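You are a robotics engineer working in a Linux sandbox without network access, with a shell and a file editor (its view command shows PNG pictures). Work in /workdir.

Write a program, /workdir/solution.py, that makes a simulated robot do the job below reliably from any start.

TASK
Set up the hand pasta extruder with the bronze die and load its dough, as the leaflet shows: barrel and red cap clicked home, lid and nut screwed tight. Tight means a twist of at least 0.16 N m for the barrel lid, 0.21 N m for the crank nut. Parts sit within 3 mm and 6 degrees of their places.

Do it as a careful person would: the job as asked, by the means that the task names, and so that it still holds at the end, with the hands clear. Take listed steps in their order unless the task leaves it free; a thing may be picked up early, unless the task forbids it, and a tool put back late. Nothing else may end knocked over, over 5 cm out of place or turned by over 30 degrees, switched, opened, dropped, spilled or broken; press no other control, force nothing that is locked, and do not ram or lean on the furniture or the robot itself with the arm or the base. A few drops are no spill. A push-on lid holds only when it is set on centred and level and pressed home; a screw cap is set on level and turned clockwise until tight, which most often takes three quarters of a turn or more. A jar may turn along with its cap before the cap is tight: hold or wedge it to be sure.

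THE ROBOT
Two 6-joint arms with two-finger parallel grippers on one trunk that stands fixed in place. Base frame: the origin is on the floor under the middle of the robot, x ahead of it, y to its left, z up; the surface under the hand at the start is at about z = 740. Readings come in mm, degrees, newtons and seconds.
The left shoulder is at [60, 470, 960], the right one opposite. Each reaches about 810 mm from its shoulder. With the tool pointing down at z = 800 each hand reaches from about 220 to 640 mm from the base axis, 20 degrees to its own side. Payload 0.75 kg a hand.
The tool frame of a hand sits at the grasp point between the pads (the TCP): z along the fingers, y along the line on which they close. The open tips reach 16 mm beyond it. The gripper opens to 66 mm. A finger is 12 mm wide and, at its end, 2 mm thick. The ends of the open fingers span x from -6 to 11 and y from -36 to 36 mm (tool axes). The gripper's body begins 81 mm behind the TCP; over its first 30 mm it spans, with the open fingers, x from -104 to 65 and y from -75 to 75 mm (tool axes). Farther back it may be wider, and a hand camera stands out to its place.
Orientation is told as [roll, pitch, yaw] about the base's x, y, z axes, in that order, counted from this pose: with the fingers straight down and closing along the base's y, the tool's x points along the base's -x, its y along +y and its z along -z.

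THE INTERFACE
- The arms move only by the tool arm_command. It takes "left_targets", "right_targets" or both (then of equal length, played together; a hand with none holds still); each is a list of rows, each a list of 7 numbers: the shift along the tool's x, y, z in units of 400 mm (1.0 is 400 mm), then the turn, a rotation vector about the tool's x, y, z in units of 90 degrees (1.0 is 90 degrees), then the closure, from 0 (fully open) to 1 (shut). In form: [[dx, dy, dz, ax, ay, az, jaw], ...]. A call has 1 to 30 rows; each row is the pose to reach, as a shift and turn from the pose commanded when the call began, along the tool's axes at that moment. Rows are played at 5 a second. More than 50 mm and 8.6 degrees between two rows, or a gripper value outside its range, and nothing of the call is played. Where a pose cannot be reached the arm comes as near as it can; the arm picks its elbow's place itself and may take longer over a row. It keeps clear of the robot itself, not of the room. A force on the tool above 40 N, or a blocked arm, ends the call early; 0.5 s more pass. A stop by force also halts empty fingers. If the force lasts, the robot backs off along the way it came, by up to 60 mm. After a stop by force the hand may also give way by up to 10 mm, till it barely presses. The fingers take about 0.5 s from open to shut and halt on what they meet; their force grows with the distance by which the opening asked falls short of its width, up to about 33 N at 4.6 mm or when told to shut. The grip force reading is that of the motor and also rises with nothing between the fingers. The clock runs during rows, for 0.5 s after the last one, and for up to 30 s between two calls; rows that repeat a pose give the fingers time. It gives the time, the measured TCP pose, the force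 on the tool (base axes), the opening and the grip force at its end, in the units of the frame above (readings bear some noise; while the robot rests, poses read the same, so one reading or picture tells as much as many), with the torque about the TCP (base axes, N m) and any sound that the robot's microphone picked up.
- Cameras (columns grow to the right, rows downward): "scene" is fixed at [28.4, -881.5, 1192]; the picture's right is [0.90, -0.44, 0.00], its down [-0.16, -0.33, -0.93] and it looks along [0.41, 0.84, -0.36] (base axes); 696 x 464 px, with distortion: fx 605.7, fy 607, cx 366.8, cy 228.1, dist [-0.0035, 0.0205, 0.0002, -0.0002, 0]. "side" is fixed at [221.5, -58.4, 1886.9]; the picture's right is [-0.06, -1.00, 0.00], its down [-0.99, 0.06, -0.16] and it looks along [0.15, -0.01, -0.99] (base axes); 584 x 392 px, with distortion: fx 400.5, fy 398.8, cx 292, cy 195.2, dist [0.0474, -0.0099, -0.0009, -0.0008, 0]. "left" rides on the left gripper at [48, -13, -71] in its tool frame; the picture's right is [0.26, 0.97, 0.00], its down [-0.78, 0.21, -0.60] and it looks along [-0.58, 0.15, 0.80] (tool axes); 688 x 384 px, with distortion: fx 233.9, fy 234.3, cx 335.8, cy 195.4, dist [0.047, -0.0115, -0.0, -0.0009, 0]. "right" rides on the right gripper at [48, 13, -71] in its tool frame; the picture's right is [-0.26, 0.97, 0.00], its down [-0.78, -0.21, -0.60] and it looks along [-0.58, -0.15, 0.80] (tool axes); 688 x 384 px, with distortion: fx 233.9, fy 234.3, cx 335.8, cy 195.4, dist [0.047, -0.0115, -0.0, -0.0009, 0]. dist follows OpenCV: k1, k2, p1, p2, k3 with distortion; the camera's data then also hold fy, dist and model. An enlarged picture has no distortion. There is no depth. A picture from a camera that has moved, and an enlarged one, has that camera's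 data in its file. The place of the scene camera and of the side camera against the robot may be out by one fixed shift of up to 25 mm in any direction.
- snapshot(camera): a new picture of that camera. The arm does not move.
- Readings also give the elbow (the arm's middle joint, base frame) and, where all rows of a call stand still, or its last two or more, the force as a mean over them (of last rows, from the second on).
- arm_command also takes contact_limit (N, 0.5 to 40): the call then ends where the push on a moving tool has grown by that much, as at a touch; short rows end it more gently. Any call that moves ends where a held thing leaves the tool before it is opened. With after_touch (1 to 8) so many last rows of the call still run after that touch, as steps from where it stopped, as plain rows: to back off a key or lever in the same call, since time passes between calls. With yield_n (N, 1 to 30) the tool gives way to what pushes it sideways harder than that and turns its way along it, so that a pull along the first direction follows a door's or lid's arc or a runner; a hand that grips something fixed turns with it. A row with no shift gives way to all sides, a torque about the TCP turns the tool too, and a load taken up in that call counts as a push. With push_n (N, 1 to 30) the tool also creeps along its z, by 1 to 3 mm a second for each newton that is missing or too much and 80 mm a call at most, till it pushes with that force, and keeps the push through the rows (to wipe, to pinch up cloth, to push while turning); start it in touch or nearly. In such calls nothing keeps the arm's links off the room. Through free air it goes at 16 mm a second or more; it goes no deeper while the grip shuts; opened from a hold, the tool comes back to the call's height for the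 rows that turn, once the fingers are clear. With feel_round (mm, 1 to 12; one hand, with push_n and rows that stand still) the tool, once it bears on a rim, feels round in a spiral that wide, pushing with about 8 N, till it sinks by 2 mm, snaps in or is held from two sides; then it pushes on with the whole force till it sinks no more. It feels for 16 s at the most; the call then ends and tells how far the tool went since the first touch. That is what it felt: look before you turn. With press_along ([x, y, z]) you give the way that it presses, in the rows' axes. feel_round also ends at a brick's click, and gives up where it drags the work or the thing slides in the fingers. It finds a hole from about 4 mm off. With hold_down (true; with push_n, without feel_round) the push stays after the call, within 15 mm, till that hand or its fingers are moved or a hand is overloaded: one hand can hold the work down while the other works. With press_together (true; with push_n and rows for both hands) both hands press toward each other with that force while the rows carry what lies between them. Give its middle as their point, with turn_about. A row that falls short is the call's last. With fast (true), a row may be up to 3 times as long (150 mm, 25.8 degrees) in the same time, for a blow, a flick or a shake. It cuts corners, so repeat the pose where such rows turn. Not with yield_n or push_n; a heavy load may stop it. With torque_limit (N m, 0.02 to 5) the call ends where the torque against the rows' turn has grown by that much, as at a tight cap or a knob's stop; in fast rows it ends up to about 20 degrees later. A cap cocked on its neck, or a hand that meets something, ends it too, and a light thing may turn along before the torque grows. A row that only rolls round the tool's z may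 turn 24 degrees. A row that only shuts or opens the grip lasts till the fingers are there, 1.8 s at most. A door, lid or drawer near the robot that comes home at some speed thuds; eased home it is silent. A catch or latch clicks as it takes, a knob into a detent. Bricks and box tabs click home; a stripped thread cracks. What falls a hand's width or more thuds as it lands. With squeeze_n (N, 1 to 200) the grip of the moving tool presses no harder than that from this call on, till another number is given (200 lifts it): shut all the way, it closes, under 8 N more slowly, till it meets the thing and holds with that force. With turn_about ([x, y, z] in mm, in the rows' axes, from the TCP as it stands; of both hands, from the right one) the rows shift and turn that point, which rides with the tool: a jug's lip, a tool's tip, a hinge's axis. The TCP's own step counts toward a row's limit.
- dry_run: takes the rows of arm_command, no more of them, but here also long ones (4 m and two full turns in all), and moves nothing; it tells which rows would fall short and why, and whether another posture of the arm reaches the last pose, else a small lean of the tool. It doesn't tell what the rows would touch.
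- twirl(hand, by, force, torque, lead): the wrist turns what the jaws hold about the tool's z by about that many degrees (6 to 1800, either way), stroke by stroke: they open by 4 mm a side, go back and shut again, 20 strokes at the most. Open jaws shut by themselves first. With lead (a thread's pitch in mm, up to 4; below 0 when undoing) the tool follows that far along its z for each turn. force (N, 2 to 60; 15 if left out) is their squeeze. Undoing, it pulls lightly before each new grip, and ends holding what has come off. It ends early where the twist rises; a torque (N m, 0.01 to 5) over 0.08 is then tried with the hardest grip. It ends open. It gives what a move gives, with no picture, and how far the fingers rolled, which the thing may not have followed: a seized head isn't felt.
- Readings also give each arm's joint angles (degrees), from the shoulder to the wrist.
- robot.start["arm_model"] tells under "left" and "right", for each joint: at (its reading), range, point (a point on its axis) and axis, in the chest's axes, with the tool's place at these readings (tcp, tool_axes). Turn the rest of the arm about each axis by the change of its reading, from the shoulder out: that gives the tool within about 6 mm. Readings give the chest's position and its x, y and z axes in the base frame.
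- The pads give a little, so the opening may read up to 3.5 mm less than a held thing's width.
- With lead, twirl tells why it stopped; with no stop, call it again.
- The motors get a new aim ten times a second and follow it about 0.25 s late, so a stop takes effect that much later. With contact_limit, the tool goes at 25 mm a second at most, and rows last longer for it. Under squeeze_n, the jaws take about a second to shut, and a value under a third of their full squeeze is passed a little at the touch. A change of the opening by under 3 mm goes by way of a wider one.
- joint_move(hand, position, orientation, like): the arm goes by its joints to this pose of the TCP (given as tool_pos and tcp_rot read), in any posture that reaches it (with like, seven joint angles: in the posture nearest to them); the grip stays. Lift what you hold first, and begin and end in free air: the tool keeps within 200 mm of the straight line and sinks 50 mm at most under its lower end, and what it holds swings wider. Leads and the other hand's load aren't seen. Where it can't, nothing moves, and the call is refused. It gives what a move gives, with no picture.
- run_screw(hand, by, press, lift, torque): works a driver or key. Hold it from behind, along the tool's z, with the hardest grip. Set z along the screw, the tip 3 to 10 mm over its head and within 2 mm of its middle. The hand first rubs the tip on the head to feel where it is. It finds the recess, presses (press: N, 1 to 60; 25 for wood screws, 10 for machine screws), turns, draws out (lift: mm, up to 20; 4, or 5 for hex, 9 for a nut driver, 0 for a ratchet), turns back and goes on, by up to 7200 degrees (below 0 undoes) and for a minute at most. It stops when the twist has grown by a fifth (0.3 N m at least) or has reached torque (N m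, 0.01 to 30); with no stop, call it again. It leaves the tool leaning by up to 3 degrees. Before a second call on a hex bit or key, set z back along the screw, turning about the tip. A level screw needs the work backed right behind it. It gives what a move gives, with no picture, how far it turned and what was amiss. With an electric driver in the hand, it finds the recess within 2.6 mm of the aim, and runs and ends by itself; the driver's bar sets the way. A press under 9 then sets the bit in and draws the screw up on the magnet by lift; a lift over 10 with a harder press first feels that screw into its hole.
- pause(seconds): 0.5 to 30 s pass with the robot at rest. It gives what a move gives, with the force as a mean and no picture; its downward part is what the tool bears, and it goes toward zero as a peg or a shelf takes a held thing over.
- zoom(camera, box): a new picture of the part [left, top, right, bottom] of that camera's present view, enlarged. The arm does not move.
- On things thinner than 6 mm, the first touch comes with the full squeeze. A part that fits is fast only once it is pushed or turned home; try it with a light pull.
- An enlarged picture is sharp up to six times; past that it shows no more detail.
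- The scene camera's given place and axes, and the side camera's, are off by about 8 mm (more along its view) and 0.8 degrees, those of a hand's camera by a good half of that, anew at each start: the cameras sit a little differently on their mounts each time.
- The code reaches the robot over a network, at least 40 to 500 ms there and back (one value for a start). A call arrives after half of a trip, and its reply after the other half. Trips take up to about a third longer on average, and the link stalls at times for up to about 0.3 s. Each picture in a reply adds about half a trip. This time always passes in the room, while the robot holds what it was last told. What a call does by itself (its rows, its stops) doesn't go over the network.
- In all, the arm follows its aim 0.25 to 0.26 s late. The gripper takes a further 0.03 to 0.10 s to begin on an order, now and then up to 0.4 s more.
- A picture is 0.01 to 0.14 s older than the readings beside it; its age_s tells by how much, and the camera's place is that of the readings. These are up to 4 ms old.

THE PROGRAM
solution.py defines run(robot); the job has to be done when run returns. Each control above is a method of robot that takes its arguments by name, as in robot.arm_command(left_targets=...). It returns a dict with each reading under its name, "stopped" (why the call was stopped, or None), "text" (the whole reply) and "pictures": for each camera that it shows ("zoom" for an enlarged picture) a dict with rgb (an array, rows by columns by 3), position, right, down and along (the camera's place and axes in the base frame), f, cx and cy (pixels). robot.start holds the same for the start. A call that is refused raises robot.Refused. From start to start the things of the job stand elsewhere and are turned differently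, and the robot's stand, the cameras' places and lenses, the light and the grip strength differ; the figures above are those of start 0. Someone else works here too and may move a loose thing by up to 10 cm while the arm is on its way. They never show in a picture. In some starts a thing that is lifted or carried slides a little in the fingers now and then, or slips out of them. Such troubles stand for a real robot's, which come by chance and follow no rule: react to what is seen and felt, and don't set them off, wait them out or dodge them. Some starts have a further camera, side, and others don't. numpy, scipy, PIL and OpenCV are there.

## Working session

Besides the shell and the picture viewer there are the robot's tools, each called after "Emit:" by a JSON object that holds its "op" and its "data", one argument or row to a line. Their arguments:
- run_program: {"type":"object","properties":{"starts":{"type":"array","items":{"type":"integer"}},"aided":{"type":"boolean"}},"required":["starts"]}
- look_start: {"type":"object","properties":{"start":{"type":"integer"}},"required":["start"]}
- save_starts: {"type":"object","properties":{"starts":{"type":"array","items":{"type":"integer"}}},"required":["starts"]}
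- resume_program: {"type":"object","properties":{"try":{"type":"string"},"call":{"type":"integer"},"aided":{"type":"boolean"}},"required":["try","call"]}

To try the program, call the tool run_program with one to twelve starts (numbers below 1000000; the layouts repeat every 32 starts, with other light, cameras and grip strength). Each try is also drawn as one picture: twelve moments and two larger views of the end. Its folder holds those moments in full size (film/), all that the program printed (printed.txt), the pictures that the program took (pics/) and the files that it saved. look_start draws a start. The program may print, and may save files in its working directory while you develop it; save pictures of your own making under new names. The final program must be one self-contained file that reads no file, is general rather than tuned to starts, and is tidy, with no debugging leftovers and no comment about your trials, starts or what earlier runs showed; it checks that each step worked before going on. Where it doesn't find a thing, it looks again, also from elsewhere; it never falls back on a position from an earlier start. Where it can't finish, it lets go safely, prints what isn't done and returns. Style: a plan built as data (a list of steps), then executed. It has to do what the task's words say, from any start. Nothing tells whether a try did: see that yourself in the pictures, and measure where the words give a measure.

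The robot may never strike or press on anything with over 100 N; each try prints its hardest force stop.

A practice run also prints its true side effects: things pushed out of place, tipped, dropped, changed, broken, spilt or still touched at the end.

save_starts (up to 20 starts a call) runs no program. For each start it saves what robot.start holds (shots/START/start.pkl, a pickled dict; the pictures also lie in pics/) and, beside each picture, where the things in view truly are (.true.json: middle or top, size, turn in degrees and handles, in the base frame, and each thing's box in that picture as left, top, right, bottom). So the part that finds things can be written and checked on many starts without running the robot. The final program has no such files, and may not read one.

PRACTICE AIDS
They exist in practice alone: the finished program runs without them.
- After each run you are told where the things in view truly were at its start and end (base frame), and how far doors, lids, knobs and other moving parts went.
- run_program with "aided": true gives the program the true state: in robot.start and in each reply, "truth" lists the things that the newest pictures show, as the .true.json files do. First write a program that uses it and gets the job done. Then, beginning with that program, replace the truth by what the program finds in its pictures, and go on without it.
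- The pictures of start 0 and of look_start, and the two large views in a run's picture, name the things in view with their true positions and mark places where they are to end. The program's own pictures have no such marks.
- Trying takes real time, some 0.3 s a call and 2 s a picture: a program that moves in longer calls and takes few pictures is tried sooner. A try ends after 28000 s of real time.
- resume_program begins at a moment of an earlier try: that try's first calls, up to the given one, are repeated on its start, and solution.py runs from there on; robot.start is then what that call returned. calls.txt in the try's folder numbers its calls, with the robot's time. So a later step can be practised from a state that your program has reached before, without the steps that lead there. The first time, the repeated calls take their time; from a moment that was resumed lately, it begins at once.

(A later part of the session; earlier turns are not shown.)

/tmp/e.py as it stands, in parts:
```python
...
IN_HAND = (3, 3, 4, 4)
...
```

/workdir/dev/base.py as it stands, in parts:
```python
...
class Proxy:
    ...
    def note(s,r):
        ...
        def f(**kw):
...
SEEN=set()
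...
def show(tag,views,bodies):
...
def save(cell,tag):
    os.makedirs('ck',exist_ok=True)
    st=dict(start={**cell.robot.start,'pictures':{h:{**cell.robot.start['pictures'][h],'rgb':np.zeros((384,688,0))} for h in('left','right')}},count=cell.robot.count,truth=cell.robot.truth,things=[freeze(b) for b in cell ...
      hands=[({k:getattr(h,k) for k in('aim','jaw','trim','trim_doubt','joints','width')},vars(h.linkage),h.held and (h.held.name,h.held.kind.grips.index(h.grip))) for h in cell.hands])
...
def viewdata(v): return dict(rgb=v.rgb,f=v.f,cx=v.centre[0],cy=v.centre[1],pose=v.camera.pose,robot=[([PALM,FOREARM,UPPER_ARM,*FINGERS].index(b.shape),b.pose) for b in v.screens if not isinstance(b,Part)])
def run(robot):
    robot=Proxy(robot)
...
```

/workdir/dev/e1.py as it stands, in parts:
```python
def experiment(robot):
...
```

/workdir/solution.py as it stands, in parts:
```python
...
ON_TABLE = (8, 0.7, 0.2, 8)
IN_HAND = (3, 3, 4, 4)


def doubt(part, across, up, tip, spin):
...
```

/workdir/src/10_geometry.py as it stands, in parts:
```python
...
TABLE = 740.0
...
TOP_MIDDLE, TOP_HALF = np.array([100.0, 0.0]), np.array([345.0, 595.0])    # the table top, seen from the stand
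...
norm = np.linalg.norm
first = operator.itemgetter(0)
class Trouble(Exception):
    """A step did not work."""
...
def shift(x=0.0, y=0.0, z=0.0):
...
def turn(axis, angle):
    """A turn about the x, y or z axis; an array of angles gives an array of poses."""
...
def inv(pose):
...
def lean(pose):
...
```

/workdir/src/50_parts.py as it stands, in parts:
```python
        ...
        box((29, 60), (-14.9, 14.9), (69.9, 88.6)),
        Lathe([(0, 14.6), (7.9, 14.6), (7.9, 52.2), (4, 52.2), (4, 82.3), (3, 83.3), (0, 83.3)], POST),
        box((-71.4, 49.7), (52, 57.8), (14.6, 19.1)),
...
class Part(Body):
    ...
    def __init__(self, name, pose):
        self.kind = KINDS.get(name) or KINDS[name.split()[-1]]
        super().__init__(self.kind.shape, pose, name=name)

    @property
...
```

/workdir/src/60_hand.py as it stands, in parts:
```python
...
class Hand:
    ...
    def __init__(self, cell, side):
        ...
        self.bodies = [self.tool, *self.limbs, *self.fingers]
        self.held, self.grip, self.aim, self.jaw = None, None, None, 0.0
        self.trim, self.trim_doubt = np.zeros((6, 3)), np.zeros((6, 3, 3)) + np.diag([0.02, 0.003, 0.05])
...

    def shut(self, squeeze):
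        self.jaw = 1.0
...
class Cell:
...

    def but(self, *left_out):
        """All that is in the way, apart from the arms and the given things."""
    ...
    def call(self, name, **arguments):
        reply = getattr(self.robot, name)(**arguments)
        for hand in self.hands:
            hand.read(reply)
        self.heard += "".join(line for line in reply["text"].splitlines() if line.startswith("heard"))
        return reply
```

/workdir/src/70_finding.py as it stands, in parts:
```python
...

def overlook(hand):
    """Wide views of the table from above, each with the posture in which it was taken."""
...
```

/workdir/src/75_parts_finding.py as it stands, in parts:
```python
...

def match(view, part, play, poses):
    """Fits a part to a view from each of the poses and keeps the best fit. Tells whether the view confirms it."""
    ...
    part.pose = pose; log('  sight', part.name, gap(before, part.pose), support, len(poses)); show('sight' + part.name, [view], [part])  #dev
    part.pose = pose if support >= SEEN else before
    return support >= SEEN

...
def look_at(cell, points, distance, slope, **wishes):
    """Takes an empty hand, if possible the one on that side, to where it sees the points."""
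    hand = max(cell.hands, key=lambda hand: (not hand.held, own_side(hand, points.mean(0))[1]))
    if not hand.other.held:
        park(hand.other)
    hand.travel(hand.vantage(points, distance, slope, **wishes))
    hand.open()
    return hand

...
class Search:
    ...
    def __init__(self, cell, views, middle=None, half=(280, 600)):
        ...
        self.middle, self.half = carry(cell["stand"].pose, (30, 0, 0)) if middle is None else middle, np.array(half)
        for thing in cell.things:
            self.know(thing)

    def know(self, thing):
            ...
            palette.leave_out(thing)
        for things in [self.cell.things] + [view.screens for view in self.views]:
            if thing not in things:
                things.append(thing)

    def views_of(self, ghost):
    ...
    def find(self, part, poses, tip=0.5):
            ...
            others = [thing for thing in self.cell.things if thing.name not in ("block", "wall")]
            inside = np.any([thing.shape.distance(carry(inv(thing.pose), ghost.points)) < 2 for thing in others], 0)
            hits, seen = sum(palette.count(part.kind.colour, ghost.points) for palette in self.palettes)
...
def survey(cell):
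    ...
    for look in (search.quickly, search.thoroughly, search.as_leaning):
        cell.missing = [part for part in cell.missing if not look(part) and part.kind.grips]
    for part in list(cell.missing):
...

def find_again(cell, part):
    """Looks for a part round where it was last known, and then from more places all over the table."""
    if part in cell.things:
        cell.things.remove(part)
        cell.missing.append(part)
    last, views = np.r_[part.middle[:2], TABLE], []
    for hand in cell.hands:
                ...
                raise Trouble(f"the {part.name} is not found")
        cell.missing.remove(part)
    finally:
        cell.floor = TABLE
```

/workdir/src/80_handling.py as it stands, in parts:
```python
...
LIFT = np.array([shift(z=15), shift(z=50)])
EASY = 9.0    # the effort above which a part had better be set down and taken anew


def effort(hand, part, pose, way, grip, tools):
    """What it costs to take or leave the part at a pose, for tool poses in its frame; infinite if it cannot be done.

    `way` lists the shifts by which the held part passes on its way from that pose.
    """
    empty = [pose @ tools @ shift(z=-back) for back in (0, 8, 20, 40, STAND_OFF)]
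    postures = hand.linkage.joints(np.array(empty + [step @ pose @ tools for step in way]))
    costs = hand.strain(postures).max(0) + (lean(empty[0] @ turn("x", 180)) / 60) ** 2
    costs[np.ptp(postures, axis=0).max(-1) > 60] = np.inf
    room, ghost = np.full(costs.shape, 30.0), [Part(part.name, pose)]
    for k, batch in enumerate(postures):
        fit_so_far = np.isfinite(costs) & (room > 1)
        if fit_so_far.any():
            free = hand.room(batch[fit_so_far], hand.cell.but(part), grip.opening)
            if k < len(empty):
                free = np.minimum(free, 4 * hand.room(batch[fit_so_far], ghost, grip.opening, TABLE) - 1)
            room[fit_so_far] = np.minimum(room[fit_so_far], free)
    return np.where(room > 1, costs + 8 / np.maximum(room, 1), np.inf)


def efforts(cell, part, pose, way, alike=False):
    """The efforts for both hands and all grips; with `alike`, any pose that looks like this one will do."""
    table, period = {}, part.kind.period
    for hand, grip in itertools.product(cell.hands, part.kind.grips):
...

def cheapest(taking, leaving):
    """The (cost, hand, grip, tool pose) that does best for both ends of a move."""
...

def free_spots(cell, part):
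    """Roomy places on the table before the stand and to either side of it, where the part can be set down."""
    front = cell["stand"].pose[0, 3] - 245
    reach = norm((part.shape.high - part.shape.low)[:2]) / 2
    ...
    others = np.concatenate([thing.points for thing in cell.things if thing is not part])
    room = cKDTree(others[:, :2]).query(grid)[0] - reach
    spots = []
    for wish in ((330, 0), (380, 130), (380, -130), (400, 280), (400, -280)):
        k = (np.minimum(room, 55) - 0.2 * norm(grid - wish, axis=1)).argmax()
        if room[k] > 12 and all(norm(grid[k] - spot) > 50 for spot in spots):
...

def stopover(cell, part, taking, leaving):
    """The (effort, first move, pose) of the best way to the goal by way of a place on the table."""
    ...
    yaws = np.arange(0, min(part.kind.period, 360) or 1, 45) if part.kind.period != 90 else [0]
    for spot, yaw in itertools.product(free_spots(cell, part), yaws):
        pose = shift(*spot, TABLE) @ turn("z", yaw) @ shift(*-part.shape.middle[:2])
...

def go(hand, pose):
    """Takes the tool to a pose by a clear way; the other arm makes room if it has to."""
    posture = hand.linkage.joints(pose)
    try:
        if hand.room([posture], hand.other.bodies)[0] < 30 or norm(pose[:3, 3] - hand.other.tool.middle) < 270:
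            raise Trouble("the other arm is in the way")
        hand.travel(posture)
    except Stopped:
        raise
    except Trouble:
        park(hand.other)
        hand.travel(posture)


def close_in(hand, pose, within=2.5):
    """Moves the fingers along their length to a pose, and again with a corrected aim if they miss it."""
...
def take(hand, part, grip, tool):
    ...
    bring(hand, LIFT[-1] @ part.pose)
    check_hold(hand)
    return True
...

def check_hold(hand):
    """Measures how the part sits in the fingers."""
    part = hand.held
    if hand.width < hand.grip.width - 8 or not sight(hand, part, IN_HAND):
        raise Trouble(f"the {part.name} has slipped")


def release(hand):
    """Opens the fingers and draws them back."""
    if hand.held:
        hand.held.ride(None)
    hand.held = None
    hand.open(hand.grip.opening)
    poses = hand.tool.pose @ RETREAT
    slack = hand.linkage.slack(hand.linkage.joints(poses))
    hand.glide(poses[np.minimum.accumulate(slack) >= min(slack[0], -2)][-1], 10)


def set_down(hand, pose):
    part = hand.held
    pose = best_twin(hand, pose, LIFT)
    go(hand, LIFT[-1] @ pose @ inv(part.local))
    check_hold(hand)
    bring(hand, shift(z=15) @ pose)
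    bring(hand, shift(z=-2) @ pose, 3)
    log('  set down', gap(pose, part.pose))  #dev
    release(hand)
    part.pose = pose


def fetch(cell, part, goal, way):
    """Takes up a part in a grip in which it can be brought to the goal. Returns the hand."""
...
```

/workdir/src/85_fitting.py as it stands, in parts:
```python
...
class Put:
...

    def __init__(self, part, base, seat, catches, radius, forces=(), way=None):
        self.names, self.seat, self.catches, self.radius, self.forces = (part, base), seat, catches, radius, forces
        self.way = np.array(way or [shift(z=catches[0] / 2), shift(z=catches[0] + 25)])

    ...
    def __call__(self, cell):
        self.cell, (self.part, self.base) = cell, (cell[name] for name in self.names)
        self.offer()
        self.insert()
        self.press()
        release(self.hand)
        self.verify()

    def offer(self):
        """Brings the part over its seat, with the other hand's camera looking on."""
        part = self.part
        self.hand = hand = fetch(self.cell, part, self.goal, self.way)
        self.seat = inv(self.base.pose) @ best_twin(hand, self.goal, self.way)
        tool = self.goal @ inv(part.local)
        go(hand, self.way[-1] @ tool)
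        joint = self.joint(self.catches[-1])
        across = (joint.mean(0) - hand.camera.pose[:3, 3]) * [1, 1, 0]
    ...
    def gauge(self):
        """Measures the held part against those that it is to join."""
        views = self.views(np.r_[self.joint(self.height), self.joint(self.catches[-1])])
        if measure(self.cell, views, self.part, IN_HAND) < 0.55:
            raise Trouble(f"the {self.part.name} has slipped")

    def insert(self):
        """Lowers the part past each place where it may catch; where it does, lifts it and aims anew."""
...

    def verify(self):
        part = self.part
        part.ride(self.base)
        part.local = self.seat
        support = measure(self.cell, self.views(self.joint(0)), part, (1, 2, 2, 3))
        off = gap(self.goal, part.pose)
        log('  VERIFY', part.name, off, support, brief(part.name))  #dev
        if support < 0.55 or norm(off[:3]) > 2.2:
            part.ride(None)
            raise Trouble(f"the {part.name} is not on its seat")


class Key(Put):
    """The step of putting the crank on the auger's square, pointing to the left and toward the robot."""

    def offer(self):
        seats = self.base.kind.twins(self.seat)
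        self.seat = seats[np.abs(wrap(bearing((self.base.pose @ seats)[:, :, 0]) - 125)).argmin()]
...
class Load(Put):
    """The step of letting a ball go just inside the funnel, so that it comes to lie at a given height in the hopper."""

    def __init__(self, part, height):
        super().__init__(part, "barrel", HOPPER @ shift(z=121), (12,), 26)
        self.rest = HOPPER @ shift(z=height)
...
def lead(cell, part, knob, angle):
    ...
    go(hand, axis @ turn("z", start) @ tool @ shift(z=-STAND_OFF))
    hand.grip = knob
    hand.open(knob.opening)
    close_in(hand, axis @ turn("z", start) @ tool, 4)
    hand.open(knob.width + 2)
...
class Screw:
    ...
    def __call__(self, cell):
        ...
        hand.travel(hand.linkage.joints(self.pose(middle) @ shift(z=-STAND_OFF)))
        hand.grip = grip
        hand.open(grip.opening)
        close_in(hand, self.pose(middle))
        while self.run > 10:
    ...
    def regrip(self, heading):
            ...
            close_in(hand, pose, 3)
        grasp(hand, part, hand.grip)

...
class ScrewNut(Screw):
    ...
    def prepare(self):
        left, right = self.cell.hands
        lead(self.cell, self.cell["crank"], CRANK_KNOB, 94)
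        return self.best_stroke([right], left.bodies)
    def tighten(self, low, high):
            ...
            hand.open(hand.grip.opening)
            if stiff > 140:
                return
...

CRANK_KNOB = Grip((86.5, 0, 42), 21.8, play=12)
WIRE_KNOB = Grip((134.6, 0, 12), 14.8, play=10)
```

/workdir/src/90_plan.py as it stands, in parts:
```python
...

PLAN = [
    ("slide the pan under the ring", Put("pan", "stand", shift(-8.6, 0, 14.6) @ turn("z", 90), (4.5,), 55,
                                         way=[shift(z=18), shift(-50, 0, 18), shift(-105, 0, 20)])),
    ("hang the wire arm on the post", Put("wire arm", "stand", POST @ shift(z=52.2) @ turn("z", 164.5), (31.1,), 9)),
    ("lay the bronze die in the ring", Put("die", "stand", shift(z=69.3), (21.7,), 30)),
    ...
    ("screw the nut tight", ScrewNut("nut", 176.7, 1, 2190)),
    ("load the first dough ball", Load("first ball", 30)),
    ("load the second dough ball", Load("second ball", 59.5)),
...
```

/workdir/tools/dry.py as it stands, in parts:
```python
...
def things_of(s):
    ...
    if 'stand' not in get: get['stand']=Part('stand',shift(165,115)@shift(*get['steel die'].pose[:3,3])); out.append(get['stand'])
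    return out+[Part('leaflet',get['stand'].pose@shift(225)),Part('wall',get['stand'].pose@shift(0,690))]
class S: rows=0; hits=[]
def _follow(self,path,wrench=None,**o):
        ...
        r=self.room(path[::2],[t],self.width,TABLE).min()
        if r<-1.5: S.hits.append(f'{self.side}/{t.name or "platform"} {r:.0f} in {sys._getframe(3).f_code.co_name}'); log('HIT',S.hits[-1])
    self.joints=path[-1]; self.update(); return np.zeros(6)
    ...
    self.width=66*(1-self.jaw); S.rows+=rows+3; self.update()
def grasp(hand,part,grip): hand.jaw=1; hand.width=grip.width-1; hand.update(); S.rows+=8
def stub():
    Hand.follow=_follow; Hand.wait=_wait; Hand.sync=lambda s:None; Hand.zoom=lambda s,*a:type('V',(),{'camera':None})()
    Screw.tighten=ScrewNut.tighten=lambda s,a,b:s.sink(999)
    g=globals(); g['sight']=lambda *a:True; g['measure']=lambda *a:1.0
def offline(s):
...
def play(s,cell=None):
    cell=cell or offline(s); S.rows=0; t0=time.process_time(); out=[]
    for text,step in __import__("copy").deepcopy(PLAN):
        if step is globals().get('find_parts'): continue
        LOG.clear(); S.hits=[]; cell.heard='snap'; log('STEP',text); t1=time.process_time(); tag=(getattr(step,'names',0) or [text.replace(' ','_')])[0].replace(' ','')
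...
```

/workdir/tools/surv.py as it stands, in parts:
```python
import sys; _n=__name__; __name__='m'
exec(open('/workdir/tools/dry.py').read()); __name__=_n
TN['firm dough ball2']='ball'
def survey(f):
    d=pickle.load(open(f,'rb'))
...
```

```bash
cd /workdir && python3 - <<'E'
exec(open('tools/ed.py').read())
rep(75,'''    if not hand.other.held:
        park(hand.other)
    hand.travel(hand.vantage(points, distance, slope, **wishes))
    hand.open()
    return hand''','''    if norm((hand.other.tool.middle - points.mean(0))[:2]) < 330:
        park(hand.other)
    hand.open()
    go(hand, hand.linkage.tool(hand.vantage(points, distance, slope, **wishes)))
    return hand''')
rep(75,'''"""Takes an empty hand, if possible the one on that side, to where it sees the points."""
    hand = max(cell.hands, key=lambda hand: (not hand.held, own_side(hand, points.mean(0))[1]))''','''"""Takes the hand on that side to where it sees the points."""
    hand = max(cell.hands, key=lambda hand: own_side(hand, points.mean(0))[1])''')
rep(75,'''def find_again(cell, part):
    """Looks for a part round where it was last known, and then from more places all over the table."""
    if part in cell.things:
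        cell.things.remove(part)
        cell.missing.append(part)
''','''def find_again(cell, part):
    """Looks for a missing part round where it was last known, and then all over the table."""
''')
rep(75,'''        cell.missing.remove(part)
''','')
rep(75,'''        for things in [self.cell.things] + [view.screens for view in self.views]:
            if thing not in things:
                things.append(thing)
''','''            palette.view.screens += [thing] * (thing not in palette.view.screens)
        self.cell.note(thing)
''')
rep(75,'for thing in cell.things:\n            self.know','for thing in list(cell.things):\n            self.know')
rep(75,'[part for part in cell.missing if not look','[part for part in list(cell.missing) if not look')
rep(60,'''    def but(self''','''    def note(self, part, found=True):
        """Lists a part as one whose place is known, or as missing."""
        self.things[:] = [thing for thing in self.things if thing is not part] + [part] * found
        self.missing[:] = [thing for thing in self.missing if thing is not part] + [part] * (not found)

    def loose_parts(self, near):
        """The other parts of the extruder that still lie about, the nearest to a part first."""
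        parts = [thing for thing in self.things if thing.kind.grips and not thing.rides and thing.name != near.name]
        return sorted(parts, key=lambda part: norm(part.middle - near.middle) - part.shape.radius)

    def but(self''')
rep(60,'self.held, self.grip, self.aim, self.jaw = None, None, None, 0.0','self.held, self.grip, self.aim, self.jaw, self.failures = None, None, None, 0.0, []')
redef(80,'go','')
rep(70,'''def overlook(''','''def go(hand, pose):
    """Takes the tool to a pose by a clear way; the other arm makes room if it has to."""
    posture = hand.linkage.joints(pose)
    if hand.room([posture], hand.other.bodies)[0] < 30 or norm(pose[:3, 3] - hand.other.tool.middle) < 270:
        park(hand.other)
    try:
        hand.travel(posture)
    except Stopped:
        raise
    except Trouble:
        park(hand.other)
        hand.travel(posture)


def overlook(''')
redef(80,'effort','''
def effort(hand, part, pose, way, grip, tools):
    """What it costs to take or leave the part at a pose, for tool poses in its frame; infinite if it cannot be done.

    `way` lists the shifts by which the held part passes on its way from that pose.
    """
    empty = [pose @ tools @ shift(z=-back) for back in (0, 8, 20, 40, STAND_OFF)]
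    postures = hand.linkage.joints(np.array(empty + [step @ pose @ tools for step in way]))
    costs = hand.strain(postures).max(0) + (lean(empty[0] @ turn("x", 180)) / 60) ** 2
    costs[np.ptp(postures, axis=0).max(-1) > 60] = np.inf
    for failure in hand.failures:
        costs += 5 * np.exp(-(((empty[0] - failure) / [0.7, 0.7, 0.7, 30]) ** 2).sum((-1, -2)))
    room, ghost = np.full(costs.shape, 30.0), Part(part.name, pose)
    floor = min(TABLE, ghost.points[:, 2].min())
    for k, batch in enumerate(postures):
        fit_so_far = np.isfinite(costs) & (room > 1)
        if fit_so_far.any():
            free = hand.room(batch[fit_so_far], hand.cell.but(part), grip.opening)
            if k < len(empty):
                free = np.minimum(free, 4 * hand.room(batch[fit_so_far], [ghost], grip.opening, floor) - 1)
            room[fit_so_far] = np.minimum(room[fit_so_far], free)
    return np.where(room > 1, costs + 8 / np.maximum(room, 1), np.inf)
''')
redef(80,'take','''
def take(hand, part, grip, tool, lift):
    """Lifts a part with the tool at a given pose in its frame, unless it is no longer where it was."""
    planned = part.pose @ tool
    hand.failures.append(planned)
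    go(hand, planned @ shift(z=-STAND_OFF))
    hand.open()
    if not sight(hand, part, at_rest(part)):
        hand.cell.note(part, found=False)
        return False
    moved = gap(planned, part.pose @ tool)
    log('take', part.name, hand.side, 'tilt', 180 - lean(tool), 'moved', moved)  #dev
    if norm(moved) < 8:
        hand.engage(grip)
        close_in(hand, part.pose @ tool)
        grasp(hand, part)
        hand.held, part.home = part, part.pose
        part.ride(hand.tool)
        part.local = shift(y=-carry(part.local, grip.place)[1]) @ part.local
        bring(hand, lift @ part.pose)
        check_hold(hand)
    hand.failures.pop()
    return hand.held is part
''')
redef(80,'grasp','''
def grasp(hand, part):
    hand.shut(hand.grip.squeeze)
    if not -5 < hand.width - hand.grip.width < 2.5:
        raise Trouble(f"the {part.name} is not between the fingers")
''')
rep(60,'''    def shut(self''','''    def engage(self, grip):
        """Readies the fingers for a grip."""
        self.grip = grip
        self.open(grip.opening)

    def shut(self''')
redef(80,'check_hold','''
def check_hold(hand):
    """Measures how the part sits in the fingers, in which it may have slid or turned."""
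    part = hand.held
    view, pads = hand.zoom(part.points, 18), hand.tool.pose @ shift(2, 0, 8)
    slid = pads @ SLIDES @ inv(pads) @ part.pose
    if hand.width < hand.grip.width - 8 or not (match(view, part, IN_HAND, [part.pose], 0.75)
                                                or match(view, part, IN_HAND, slid)):
        raise Trouble(f"the {part.name} has slipped")
''')
rep(80,'''EASY = 9.0''','''IN_HAND = (3, 3, 4, 4)
SLIDES = np.array([shift(x, 0, z) for x in (0, -7, 7) for z in (0, -7, 7)] + list(turn("y", (-36, -24, -12, 12, 24, 36))))
EASY = 9.0''')
rep(75,'def match(view, part, play, poses):','def match(view, part, play, poses, least=SEEN):')
rep(75,'''support >= SEEN else before
    return support >= SEEN''','''support >= least else before
    return support >= least''')
redef(80,'release','''
def release(hand):
    """Opens the fingers and draws them back."""
    if hand.held:
        hand.held.ride(None)
    opening, hand.held, hand.grip = hand.grip.opening, None, None
    hand.open(min(max(opening, hand.width + 6), 66))
    poses = hand.tool.pose @ RETREAT
    slack = hand.linkage.slack(hand.linkage.joints(poses))
    hand.glide(poses[np.minimum.accumulate(slack) >= min(slack[0], -2)][-1], 10)
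''')
redef(80,'set_down','''
def set_down(hand, pose):
    """Lowers the held part to a pose on the table, even if it cannot be made out in the fingers."""
    part = hand.held
    go(hand, LIFT[-1] @ pose @ inv(part.local))
    with contextlib.suppress(Trouble):
        check_hold(hand)
    bring(hand, shift(z=15) @ pose)
    bring(hand, shift(z=-2) @ pose, 3)
    log('  set down', gap(pose, part.pose))  #dev
    release(hand)
    part.pose = pose
''')
redef(80,'fetch','''
def make_room(cell, part, pose, way, alike=False):
    """The efforts for a part at a pose, after moving off any loose part that bars the way there."""
    def barred():
        table = efforts(cell, part, pose, way, alike)
        load = carry(way @ pose, part.kind.probes).reshape(-1, 3)
        hit = alike and any(other.distance(load).min() < 6 for other in cell.loose_parts(part))
        return hit or least_of(table) > HARD, table

    bar, table = barred()
    others = cell.loose_parts(Part(part.name, pose))[:3] * int(bar)
    for group in [[other] for other in others] + list(itertools.combinations(others, 2)):
        for other in group:
            cell.note(other, found=False)
        bar = barred()[0]
        for other in group:
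            cell.note(other)
        if not bar:
            for other in group:
                set_aside(cell, other, Part(part.name, way[-1] @ pose))
            return barred()[1]
    return table


def set_aside(cell, part, *shunned):
    for _ in range(4):
        if part in cell.missing:
            find_again(cell, part)
        taking = efforts(cell, part, part.pose, LIFT)
        cost, move, pose = stopover(cell, part, taking, dict.fromkeys(taking, 0), [part, *shunned])
        log('aside', part.name, cost)  #dev
        if np.isinf(cost):
            break
        if take(move[1], part, *move[2:], LIFT[-1]):
            return set_down(move[1], best_twin(move[1], pose, LIFT))
    raise Trouble(f"the {part.name} cannot be moved aside")


def fetch(cell, part, goal, way, lift):
    """Takes up a part in a grip in which it can be brought to the goal. Returns the hand."""
    leaving = make_room(cell, part, goal, way, True)
    for _ in range(8):
        if part in cell.missing:
            find_again(cell, part)
        taking = make_room(cell, part, part.pose, lift)
        move, pose = cheapest(taking, leaving), None
        log('fetch', part.name, move[0])  #dev
        if move[0] > EASY and lift is LIFT or np.isinf(move[0]):
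            cost, leg, halfway = stopover(cell, part, taking, leaving)
            log('  stopover', cost, halfway is not None and (halfway[:2, 3], bearing(halfway[:, 0])))  #dev
            if cost < move[0]:
                move, pose, lift = leg, halfway, LIFT
        if np.isinf(move[0]):
            raise Trouble(f"there is no way to grip the {part.name}")
        hand = move[1]
        if take(hand, part, *move[2:], lift[-1]):
            if pose is None:
                return hand
            set_down(hand, best_twin(hand, pose, LIFT))
    raise Trouble(f"the {part.name} could not be taken")


def let_go(hand):
    """Frees a hand after a mishap: what it still holds goes back where it lay, what it has lost is listed as missing."""
    part = hand.held
    if part:
        with contextlib.suppress(Stopped):
            hand.wait(8)
        if hand.width > 3 or sight(hand, part, IN_HAND):
            set_down(hand, part.home)
        else:
            cell, part.pose = hand.cell, part.pose
            cell.note(part, found=False)
    if hand.grip:
        release(hand)
''')
rep(80,'''            cell, part.pose = hand.cell, part.pose
            cell.note(part''','''            hand.cell.note(part''')
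rep(80,'''def cheapest(''','''def least_of(table):
    return min(costs.min() for costs in table.values())


def cheapest(''')
rep(80,'''taken anew
''','''taken anew
HARD = 8.0    # the effort at one end of a move above which it is worth making room
''')
rep(80,'def free_spots(cell, part):','def free_spots(cell, part, shunned):')
rep(80,'''    room = cKDTree(others[:, :2]).query(grid)[0] - reach
''','''    room = cKDTree(others[:, :2]).query(grid)[0] - reach
    for thing in shunned:
        room[norm(grid - thing.middle[:2], axis=1) < thing.shape.radius + reach + 40] = -999
''')
rep(80,'def stopover(cell, part, taking, leaving):','def stopover(cell, part, taking, leaving, shunned=()):')
rep(80,'free_spots(cell, part), yaws','free_spots(cell, part, shunned), yaws')
rep(80,'front = cell["stand"].pose[0, 3] - 245','front = cell["stand"].pose[0, 3] + TOP_MIDDLE[0] - TOP_HALF[0]')
rep(50,'''        super().__init__(self.kind.shape, pose, name=name)
''','''        self.home = pose
        super().__init__(self.kind.shape, pose, name=name)

    def distance(self, points):
        return self.shape.distance(carry(inv(self.pose), points))
''')
rep(75,'thing.shape.distance(carry(inv(thing.pose), ghost.points))','thing.distance(ghost.points)')

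# ---- Put
rep(85,'''        self.offer()
        self.insert()
        self.press()
        release(self.hand)
        self.verify()
''','''        if self.part in cell.missing:
            self.seek()
        if self.miss < 2 and (not self.forces or "snap" in cell.heard):
            return self.part.ride(self.base)
        self.offer()
        try:
            self.insert()
            self.press()
        except Trouble:
            for step in self.way[self.way[:, 2, 3] > self.height]:
                bring(self.hand, step @ self.goal)
            raise
        release(self.hand)
        self.verify()

    @property
    def miss(self):
        """How far the part is from its seat; two degrees count as a millimetre."""
        twins = self.part.kind.twins(self.goal) if self.part.kind.period else self.goal @ turn("z", range(360))
        marks = self.part.shape.middle + 28 * np.r_[np.eye(3), -np.eye(3)]
        return norm(carry(twins, marks) - carry(self.part.pose, marks), axis=-1).mean(1).min()

    @property
    def astray(self):
        return norm(gap(self.goal, self.part.pose)[:2])

    def seek(self):
        """Looks for a part that was lost: on its seat, if it was lost near it, else on the table."""
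        part = self.part
        if self.astray < 40:
            poses = [self.goal @ shift(z=height) for height in (0, 4, *self.catches)] + [part.pose]
            points = carry(np.array(poses), part.kind.probes).reshape(-1, 3)
            for slope in (40, 60):
                if match(look_at(self.cell, points, 220, slope).zoom(points, 12), part, (3, 5, 10, 10), poses):
                    return self.cell.note(part)
        find_again(self.cell, part)
''')
rep(85,'''        part = self.part
        self.hand = hand = fetch(self.cell, part, self.goal, self.way)
        self.seat = inv(self.base.pose) @ best_twin(hand, self.goal, self.way)
        tool = self.goal @ inv(part.local)
        go(hand, self.way[-1] @ tool)
''','''        part, there = self.part, self.astray < 15 and self.height > -8
        self.hand = hand = fetch(self.cell, part, self.goal, self.way, np.array([shift(z=3)]) if there else LIFT)
        if there and self.astray < 15:
            self.seat = min(part.kind.twins(self.seat), key=lambda seat: norm(self.base.pose @ seat - part.pose))
        else:
            self.seat = inv(self.base.pose) @ best_twin(hand, self.goal, self.way)
            go(hand, self.way[-1] @ self.goal @ inv(part.local))
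        tool = self.goal @ inv(part.local)
''')
rep(85,'''        views = self.views(np.r_[self.joint(self.height), self.joint(self.catches[-1])])
        if measure(self.cell, views, self.part, IN_HAND) < 0.55:
            raise Trouble(f"the {self.part.name} has slipped")
''','''        views = self.views(np.r_[self.joint(self.height), self.joint(self.catches[-1])])
        if measure(self.cell, views, self.part, IN_HAND, SEEN) < SEEN:
            check_hold(self.hand)
            measure(self.cell, views, self.part, IN_HAND)
''')
rep(85,'''        off = gap(self.goal, part.pose)
        log('  VERIFY', part.name, off, support, brief(part.name))  #dev
        if support < 0.55 or norm(off[:3]) > 2.2:
            part.ride(None)
''','''        log('  VERIFY', part.name, gap(self.goal, part.pose), self.miss, support, brief(part.name))  #dev
        if support < 0.5 or self.miss > self.leeway:
            part.ride(None)
            self.cell.note(part, found=bool(support >= 0.5))
''')
rep(85,'''    """

    def __init__(self, part, base, seat, catches''','''    """

    leeway = 2.2

    def __init__(self, part, base, seat, catches''')
rep(85,'if self.miss < 2 and','if self.miss < self.leeway and')
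rep(85,'''toward the robot."""
''','''toward the robot."""

    leeway = 9.0    # it hangs and swings on the square until the nut clamps it
''')
redef(85,'measure','''
def measure(cell, views, part, play, least=0.4):
    """Fits all that is built so far, and one more part, to the views. Returns how well that part is confirmed.

    The fit is discarded if that is less than `least`.
    """
    built = [thing for thing in cell.things if cell["stand"] in thing.chain() or thing is part]
    free = {thing: PLAY[thing.name] for thing in built if thing.name in PLAY}
    free.update({view.camera: CAMERA_DOUBT for view in views})
    free[part] = doubt(part, *play)
    before = {body: body.local for body in free}
    start = part.pose  #dev
    fit(list(itertools.product(views, built)), free, (4, 2, 1, 0.6))
    outlines = [Outline(view, part) for view in views]
    support = np.average([line.support() for line in outlines], weights=[len(line.rows) + 0.1 for line in outlines])
    log('  measure', part.name, gap(start, part.pose), 'sup', support, f"lean {lean(cell['barrel'].pose):.1f}" if cell['barrel'].rides else ''); show('m' + part.name, views, [part] + [b for b in built if b is not part])  #dev
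    if support < least:
        for body, local in before.items():
            body.local = local
    return support
''')
rep(85,'''        super().__init__(part, "barrel", HOPPER @ shift(z=121), (12,), 26)''','''        super().__init__(part, "barrel", HOPPER @ shift(z=133), (6,), 26)''')
rep(85,'go just inside the funnel','go in the mouth of the funnel')
rep(85,'''    def verify(self):
        part, hand = self.part, self.hand
        part.ride(self.base)
        part.local = self.rest
        top = part.points[part.points[:, 2] > part.middle[2]]
        park(hand.other)
        hand.open()
        hand.travel(hand.vantage(top, 200, 90, ignore=[part]))
        support = measure(self.cell, [hand.zoom(top, 20)], part, (1.5, 2, 0.1, 0.1))
        log('  VERIFY', part.name, gap(self.base.pose @ self.rest, part.pose), support, true('ball'))  #dev
        if support < 0.5:
            part.ride(None)
            raise Trouble(f"the {part.name} is not in the hopper")
''','''    def loaded(self):
        """Looks down the hopper for the ball."""
        part, last = self.part, self.part.pose
        part.ride(self.base)
        part.local = self.rest
        top = part.points[part.points[:, 2] > part.middle[2]]
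        view = look_at(self.cell, top, 200, 90, ignore=[part]).zoom(top, 20)
        there = bool(measure(self.cell, [view], part, (1.5, 2, 0.1, 0.1)) > 0.5)
        log('  VERIFY', part.name, gap(self.base.pose @ self.rest, part.pose), there, true('ball'))  #dev
        self.cell.note(part, there)
        if not there:
            part.ride(None)
            part.pose = last
        return there

    def seek(self):
        if not (self.astray < 40 and self.loaded()):
            find_again(self.cell, self.part)

    def verify(self):
        if not self.loaded():
            raise Trouble(f"the {self.part.name} is not in the hopper")
''')
rep(85,'if self.miss < self.leeway and (not self.forces or "snap" in cell.heard):','if self.part.rides or self.miss < self.leeway and (not self.forces or "snap" in cell.heard):')
rep(85,'''    hand.grip = knob
    hand.open(knob.opening)
''','''    hand.engage(knob)
''')
rep(85,'''        hand.grip = grip
        hand.open(grip.opening)
''','''        hand.engage(grip)
''')
rep(85,'grasp(hand, part, hand.grip)','grasp(hand, part)')
rep(85,'if stiff > 140:','if stiff > 170:')
open('src/87_checking.py','w').write('''# ---------------------------------------------------------------- before and after the fitting

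def bring_out(cell):
    """Moves the parts to the front that the growing extruder would wall in before their turn has come."""
    lying, walled = {part: part.pose for part in cell.things}, []
    for step in (step for _, step in PLAN if isinstance(step, Put)):
        part, base = (cell[name] for name in step.names)
        walled.append((part, least_of(efforts(cell, part, part.pose, LIFT))))
        part.pose = base.pose @ step.seat
    for part, pose in lying.items():
        part.pose = pose
    for part, later in walled:
        if later > HARD and least_of(efforts(cell, part, part.pose, LIFT)) < later - 2:
            set_aside(cell, part)


def inspect(cell):
    """Measures the whole extruder with both hands' cameras."""
    points = np.concatenate([cell[name].points for name in ("barrel", "crank", "wire arm", "pan")])
    built, across = [thing for thing in cell.things if cell["stand"] in thing.chain()], None
    for hand in cell.hands:
        hand.open()
        hand.travel(hand.vantage(points, 300, 35, across, ignore=built))
        across = (points.mean(0) - hand.camera.pose[:3, 3]) * [1, 1, 0]
    views = [hand.zoom(points, 10) for hand in cell.hands]
    for name in ("crank", "wire arm"):
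        part, poses = cell[name], cell[name].pose @ turn("z", range(-30, 31, 2))
        part.pose = max(poses, key=lambda pose: sum(Outline(view, Body(part.shape, pose)).support(1) for view in views))
    if measure(cell, views, cell["barrel"], (0.15, 0.5, 2, 1)) < 0.5:
        raise Trouble("the extruder is not made out")


def straighten(cell):
    """Presses the barrel upright by its lid, as the work on it may have tilted it in the ring."""
    step = Screw("lid", 0, 0, 0)
    step.cell, step.part = cell, cell["lid"]
    for attempt in range(5):
        inspect(cell)
        log('straighten', lean(cell["barrel"].pose), brief('nut', 'stand'))  #dev
        if lean(cell["barrel"].pose) < 0.45 + 0.08 * attempt:
            return
        hand, step.tool, low, high = step.prepare()
        pose, offset = step.pose((low + high) / 2), (step.part.pose - step.axis)[:2, 3]
        go(hand, shift(*offset) @ pose @ shift(z=-STAND_OFF))
        hand.engage(step.part.kind.grips[0])
        close_in(hand, shift(*offset) @ pose)
        grasp(hand, step.part)
        hand.glide(shift(*-0.3 * attempt * offset) @ pose, 2, 14 * DOWN)
        release(hand)
    raise Trouble("the barrel stays tilted")


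def align(cell):
    """Leads the crank and the wire arm to where the leaflet shows them."""
    for _ in range(4):
        swings = [(cell["crank"], CRANK_KNOB, CRANK_END), (cell["wire arm"], WIRE_KNOB, WIRE_END)]
        misses = [wrap(bearing((inv(cell["stand"].pose) @ part.pose)[:, 0]) - end) for part, _, end in swings]
        log('align', np.array(misses), brief('crank', 'wire arm'))  #dev
        if np.abs(misses).max() < 2.4:
            return
        for (part, knob, end), miss in zip(swings, misses):
            if abs(miss) >= 2.4:
                lead(cell, part, knob, end - 0.6 * np.sign(miss))
                release(cell.hands[0])
        inspect(cell)
    raise Trouble("the crank or the wire arm stays askew")


def stand_back(cell):
    for hand in cell.hands:
        park(hand)
''')
rep(85,'''CRANK_KNOB = Grip((86.5, 0, 42), 21.8, play=12)
WIRE_KNOB = Grip((134.6, 0, 12), 14.8, play=10)''','''CRANK_KNOB, CRANK_END = Grip((86.5, 0, 42), 21.8, play=12), 90.0
WIRE_KNOB, WIRE_END = Grip((134.6, 0, 12), 14.8, play=10), 164.5''')
rep(85,'CRANK_KNOB, 94)','CRANK_KNOB, CRANK_END + 3)')
rep(90,'PLAN = [\n','''PLAN = [
    ("find the parts", survey),
    ("bring out the parts that lie close behind the stand", bring_out),
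''')
rep(90,'164.5','WIRE_END')
rep(90,'0, 14.6)','0, RAILS)')
rep(90,'"first ball", 30','"first ball", 31')
rep(90,''', 26)),
]''',''', 26)),
    ("stand the barrel upright", straighten),
    ("turn the crank and the wire arm to their places", align),
    ("take the hands away", stand_back),
]
ATTEMPTS = 7


def free_hands(cell):
    for hand in cell.hands * 3:
        with contextlib.suppress(Trouble):
            let_go(hand)


def carry_out(cell, step):
    """Does a step, starting it anew after each mishap. Returns the last trouble if it never works."""
    cell.heard = ""
    for _ in range(ATTEMPTS):
        try:
            step(cell)
            return None
        except Trouble as trouble:
            last = trouble
            mishap(cell, trouble)  #dev
            free_hands(cell)
    return last


def run(robot):
    cell = Cell(robot)
    for done, (text, step) in enumerate(PLAN):
        log('STEP', text)  #dev
        trouble = carry_out(cell, step)
        save(cell, text)  #dev
        if trouble:
            carry_out(cell, stand_back)
            print(f"Could not {text}: {trouble}.")
            print("Not done: " + "; ".join(text for text, _ in PLAN[done:]) + ".")
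            return
    print("The extruder is set up and loaded.")''')
rep(60,'''        reply = getattr(self.robot, name)(**arguments)
''','''        try:
            reply = getattr(self.robot, name)(**arguments)
        except self.robot.Refused as refusal:
            raise Trouble(f"the robot refused a move ({refusal})") from None
''')
rep('dev/base.py','def run(robot):','''job=run
def mishap(cell,t):
    cell.robot.zoom(camera='scene',box=[0,0,696,464]); tb=traceback.extract_tb(t.__traceback__)
    log('TROUBLE',t,'@','>'.join(f.name for f in tb[1:]),*[f'{h.side} w{h.width} '+(true(h.held.name.replace('first ','').replace('second ','')) if h.held else '') for h in cell.hands if h.grip])
def run(robot):''')
rep('dev/base.py',"if k not in('robot','things','hands')}","if k not in('robot','things','hands','missing')}")
open('dev/full.py','w').write('def experiment(robot): job(robot)\n')
rep('tools/dry.py','def grasp(hand,part,grip): hand.jaw=1; hand.width=grip.width-1','def grasp(hand,part): hand.jaw=1; hand.width=hand.grip.width-1')
rep('tools/dry.py',"g['measure']=lambda *a:1.0","g['measure']=lambda *a:1.0; g['match']=g['sight']; g['Outline']=lambda *a:type('O',(),{'support':lambda s,x:0})(); g['inspect']=_inspect")
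rep('tools/dry.py','def stub():','''_insp=inspect
def _inspect(cell):
    P={n:cell[n].local for n in('crank','wire arm')}; _insp(cell); S.n+=1
    for n in P: cell[n].local=P[n]
    cell['barrel'].local=shift(z=77)@turn('x',S.n==1 and 1.5 or 0)@turn('z',-90)
    if S.n==2: cell['wire arm'].local=cell['wire arm'].local@turn('z',8)
def stub():''')
rep('tools/dry.py',"S.rows=0; t0","S.rows=S.n=0; t0")
rep('tools/dry.py',"globals().get('find_parts')","survey")
rep('tools/dry.py',"        if r<-1.5:","        if r<-1.5 and sys._getframe(3).f_code.co_name!='lead':")
rep('tools/dry.py','''for text,step in __import__("copy").deepcopy(PLAN):''','''PLAN[:]=__import__("copy").deepcopy(PLAN0)
    for text,step in PLAN:''')
rep('tools/dry.py','class S:','PLAN0=list(PLAN)\nclass S:')
rep('tools/dry.py',"    return out+[Part('leaflet',get['stand'].pose@shift(225)),","""    x,y,a={1:(325,5,2),10:(260,-76,5),11:(272,122,-2),12:(337,27,0),13:(308,-91,1),18:(306,68,-6),4:(307,-31,-6),6:(299,-38,-1),7:(316,-33,-2)}.get(s,(315,0,0))
    return out+[Part('leaflet',get['stand'].pose@shift(x,y)@turn('z',a)@shift(-96.5)),""")
rep('tools/surv.py','def survey','def loadsurvey')
E
cat > tools/dryall <<'E'
#!/bin/bash
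export OMP_NUM_THREADS=1 OPENBLAS_NUM_THREADS=1; cd /workdir
printf '%s\n' "$@" | xargs -P2 -n1 python3 tools/dry.py 2>&1 | sed 's/there is no way to grip/NOGRIP/g; s/bring_out[a-z_]*/OUT/' | sort -V
E
chmod +x tools/dryall; time tools/dryall 0 1 7 8 12 13 16 18
```

```text
L0 ring[471   0] 1172s cpu18 | 
NameError: name 'contextlib' is not defined. Did you forget to import 'contextlib'?
NameError: name 'contextlib' is not defined. Did you forget to import 'contextlib'?
NameError: name 'contextlib' is not defined. Did you forget to import 'contextlib'?
NameError: name 'contextlib' is not defined. Did you forget to import 'contextlib'?
NameError: name 'contextlib' is not defined. Did you forget to import 'contextlib'?
NameError: name 'contextlib' is not defined. Did you forget to import 'contextlib'?
NameError: name 'contextlib' is not defined. Did you forget to import 'contextlib'?
Traceback (most recent call last):
Traceback (most recent call last):
Traceback (most recent call last):
Traceback (most recent call last):
Traceback (most recent call last):
Traceback (most recent call last):
Traceback (most recent call last):
  File "/workdir/src/80_handling.py", line 179, in set_down
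  File "/workdir/src/80_handling.py", line 179, in set_down
  File "/workdir/src/80_handling.py", line 179, in set_down
  File "/workdir/src/80_handling.py", line 179, in set_down
  File "/workdir/src/80_handling.py", line 179, in set_down
  File "/workdir/src/80_handling.py", line 179, in set_down
  File "/workdir/src/80_handling.py", line 179, in set_down
  File "/workdir/src/80_handling.py", line 206, in make_room
  File "/workdir/src/80_handling.py", line 206, in make_room
  File "/workdir/src/80_handling.py", line 206, in make_room
  File "/workdir/src/80_handling.py", line 206, in make_room
  File "/workdir/src/80_handling.py", line 221, in set_aside
  File "/workdir/src/80_handling.py", line 221, in set_aside
  File "/workdir/src/80_handling.py", line 221, in set_aside
  File "/workdir/src/80_handling.py", line 221, in set_aside
  File "/workdir/src/80_handling.py", line 227, in fetch
  File "/workdir/src/80_handling.py", line 227, in fetch
  File "/workdir/src/80_handling.py", line 227, in fetch
  File "/workdir/src/80_handling.py", line 231, in fetch
  File "/workdir/src/80_handling.py", line 245, in fetch
  File "/workdir/src/80_handling.py", line 245, in fetch
  File "/workdir/src/80_handling.py", line 245, in fetch
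  File "/workdir/src/85_fitting.py", line 62, in __call__
  File "/workdir/src/85_fitting.py", line 62, in __call__
  File "/workdir/src/85_fitting.py", line 62, in __call__
  File "/workdir/src/85_fitting.py", line 62, in __call__
  File "/workdir/src/85_fitting.py", line 62, in __call__
  File "/workdir/src/85_fitting.py", line 62, in __call__
  File "/workdir/src/85_fitting.py", line 62, in __call__
  File "/workdir/src/85_fitting.py", line 98, in offer
  File "/workdir/src/85_fitting.py", line 98, in offer
  File "/workdir/src/85_fitting.py", line 98, in offer
  File "/workdir/src/85_fitting.py", line 98, in offer
  File "/workdir/src/85_fitting.py", line 98, in offer
  File "/workdir/src/85_fitting.py", line 98, in offer
  File "/workdir/src/85_fitting.py", line 98, in offer
  File "/workdir/tools/dry.py", line 67, in play
  File "/workdir/tools/dry.py", line 67, in play
  File "/workdir/tools/dry.py", line 67, in play
  File "/workdir/tools/dry.py", line 67, in play
  File "/workdir/tools/dry.py", line 67, in play
  File "/workdir/tools/dry.py", line 67, in play
  File "/workdir/tools/dry.py", line 67, in play
  File "/workdir/tools/dry.py", line 85, in <module>
  File "/workdir/tools/dry.py", line 85, in <module>
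  File "/workdir/tools/dry.py", line 85, in <module>
  File "/workdir/tools/dry.py", line 85, in <module>
  File "/workdir/tools/dry.py", line 85, in <module>
  File "/workdir/tools/dry.py", line 85, in <module>
  File "/workdir/tools/dry.py", line 85, in <module>
    if a.isdigit(): cell=play(int(a))
real	0m46.022s
user	1m22.981s
sys	0m3.581s
```

```bash
cd /workdir && ls && wc -l src/*.py && head -30 src/10_geometry.py && cat tools/dryall
```

```text
dev
pics
runs
shots
solution.py
src
start0
tools
view
   105 src/10_geometry.py
   229 src/20_solids.py
   202 src/30_vision.py
   140 src/40_linkage.py
   137 src/50_parts.py
   104 src/55_search.py
   371 src/60_hand.py
   115 src/70_finding.py
   184 src/75_parts_finding.py
   260 src/80_handling.py
   398 src/85_fitting.py
    71 src/87_checking.py
    60 src/90_plan.py
    21 src/base0.py
    74 src/kin0.py
  2471 total
"""Assembles the hand pasta extruder as its leaflet shows.

The parts are found, and followed while they are fitted, by matching solid models of them to the
edges in the hand cameras' pictures. The extruder's stand serves as the target on which both arms
are calibrated. Lengths are in mm, angles in degrees, poses are 4 x 4 matrices in the base frame.
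"""
import functools
import itertools
import operator

import cv2
import numpy as np
from scipy.sparse.csgraph import dijkstra
from scipy.spatial import ConvexHull, cKDTree
from scipy.spatial.distance import cdist
from scipy.spatial.transform import Rotation

TABLE = 740.0
WORK_MIDDLE, WORK_HALF = np.array([530.0, 0.0]), np.array([330.0, 680.0])
TOP_MIDDLE, TOP_HALF = np.array([100.0, 0.0]), np.array([345.0, 595.0])    # the table top, seen from the stand
UP = np.array([0.0, 0.0, 1.0])
norm = np.linalg.norm
first = operator.itemgetter(0)


class Trouble(Exception):
    """A step did not work."""


class Stopped(Trouble):
#!/bin/bash
export OMP_NUM_THREADS=1 OPENBLAS_NUM_THREADS=1; cd /workdir
printf '%s\n' "$@" | xargs -P2 -n1 python3 tools/dry.py 2>&1 | sed 's/there is no way to grip/NOGRIP/g; s/bring_out[a-z_]*/OUT/' | sort -V
```

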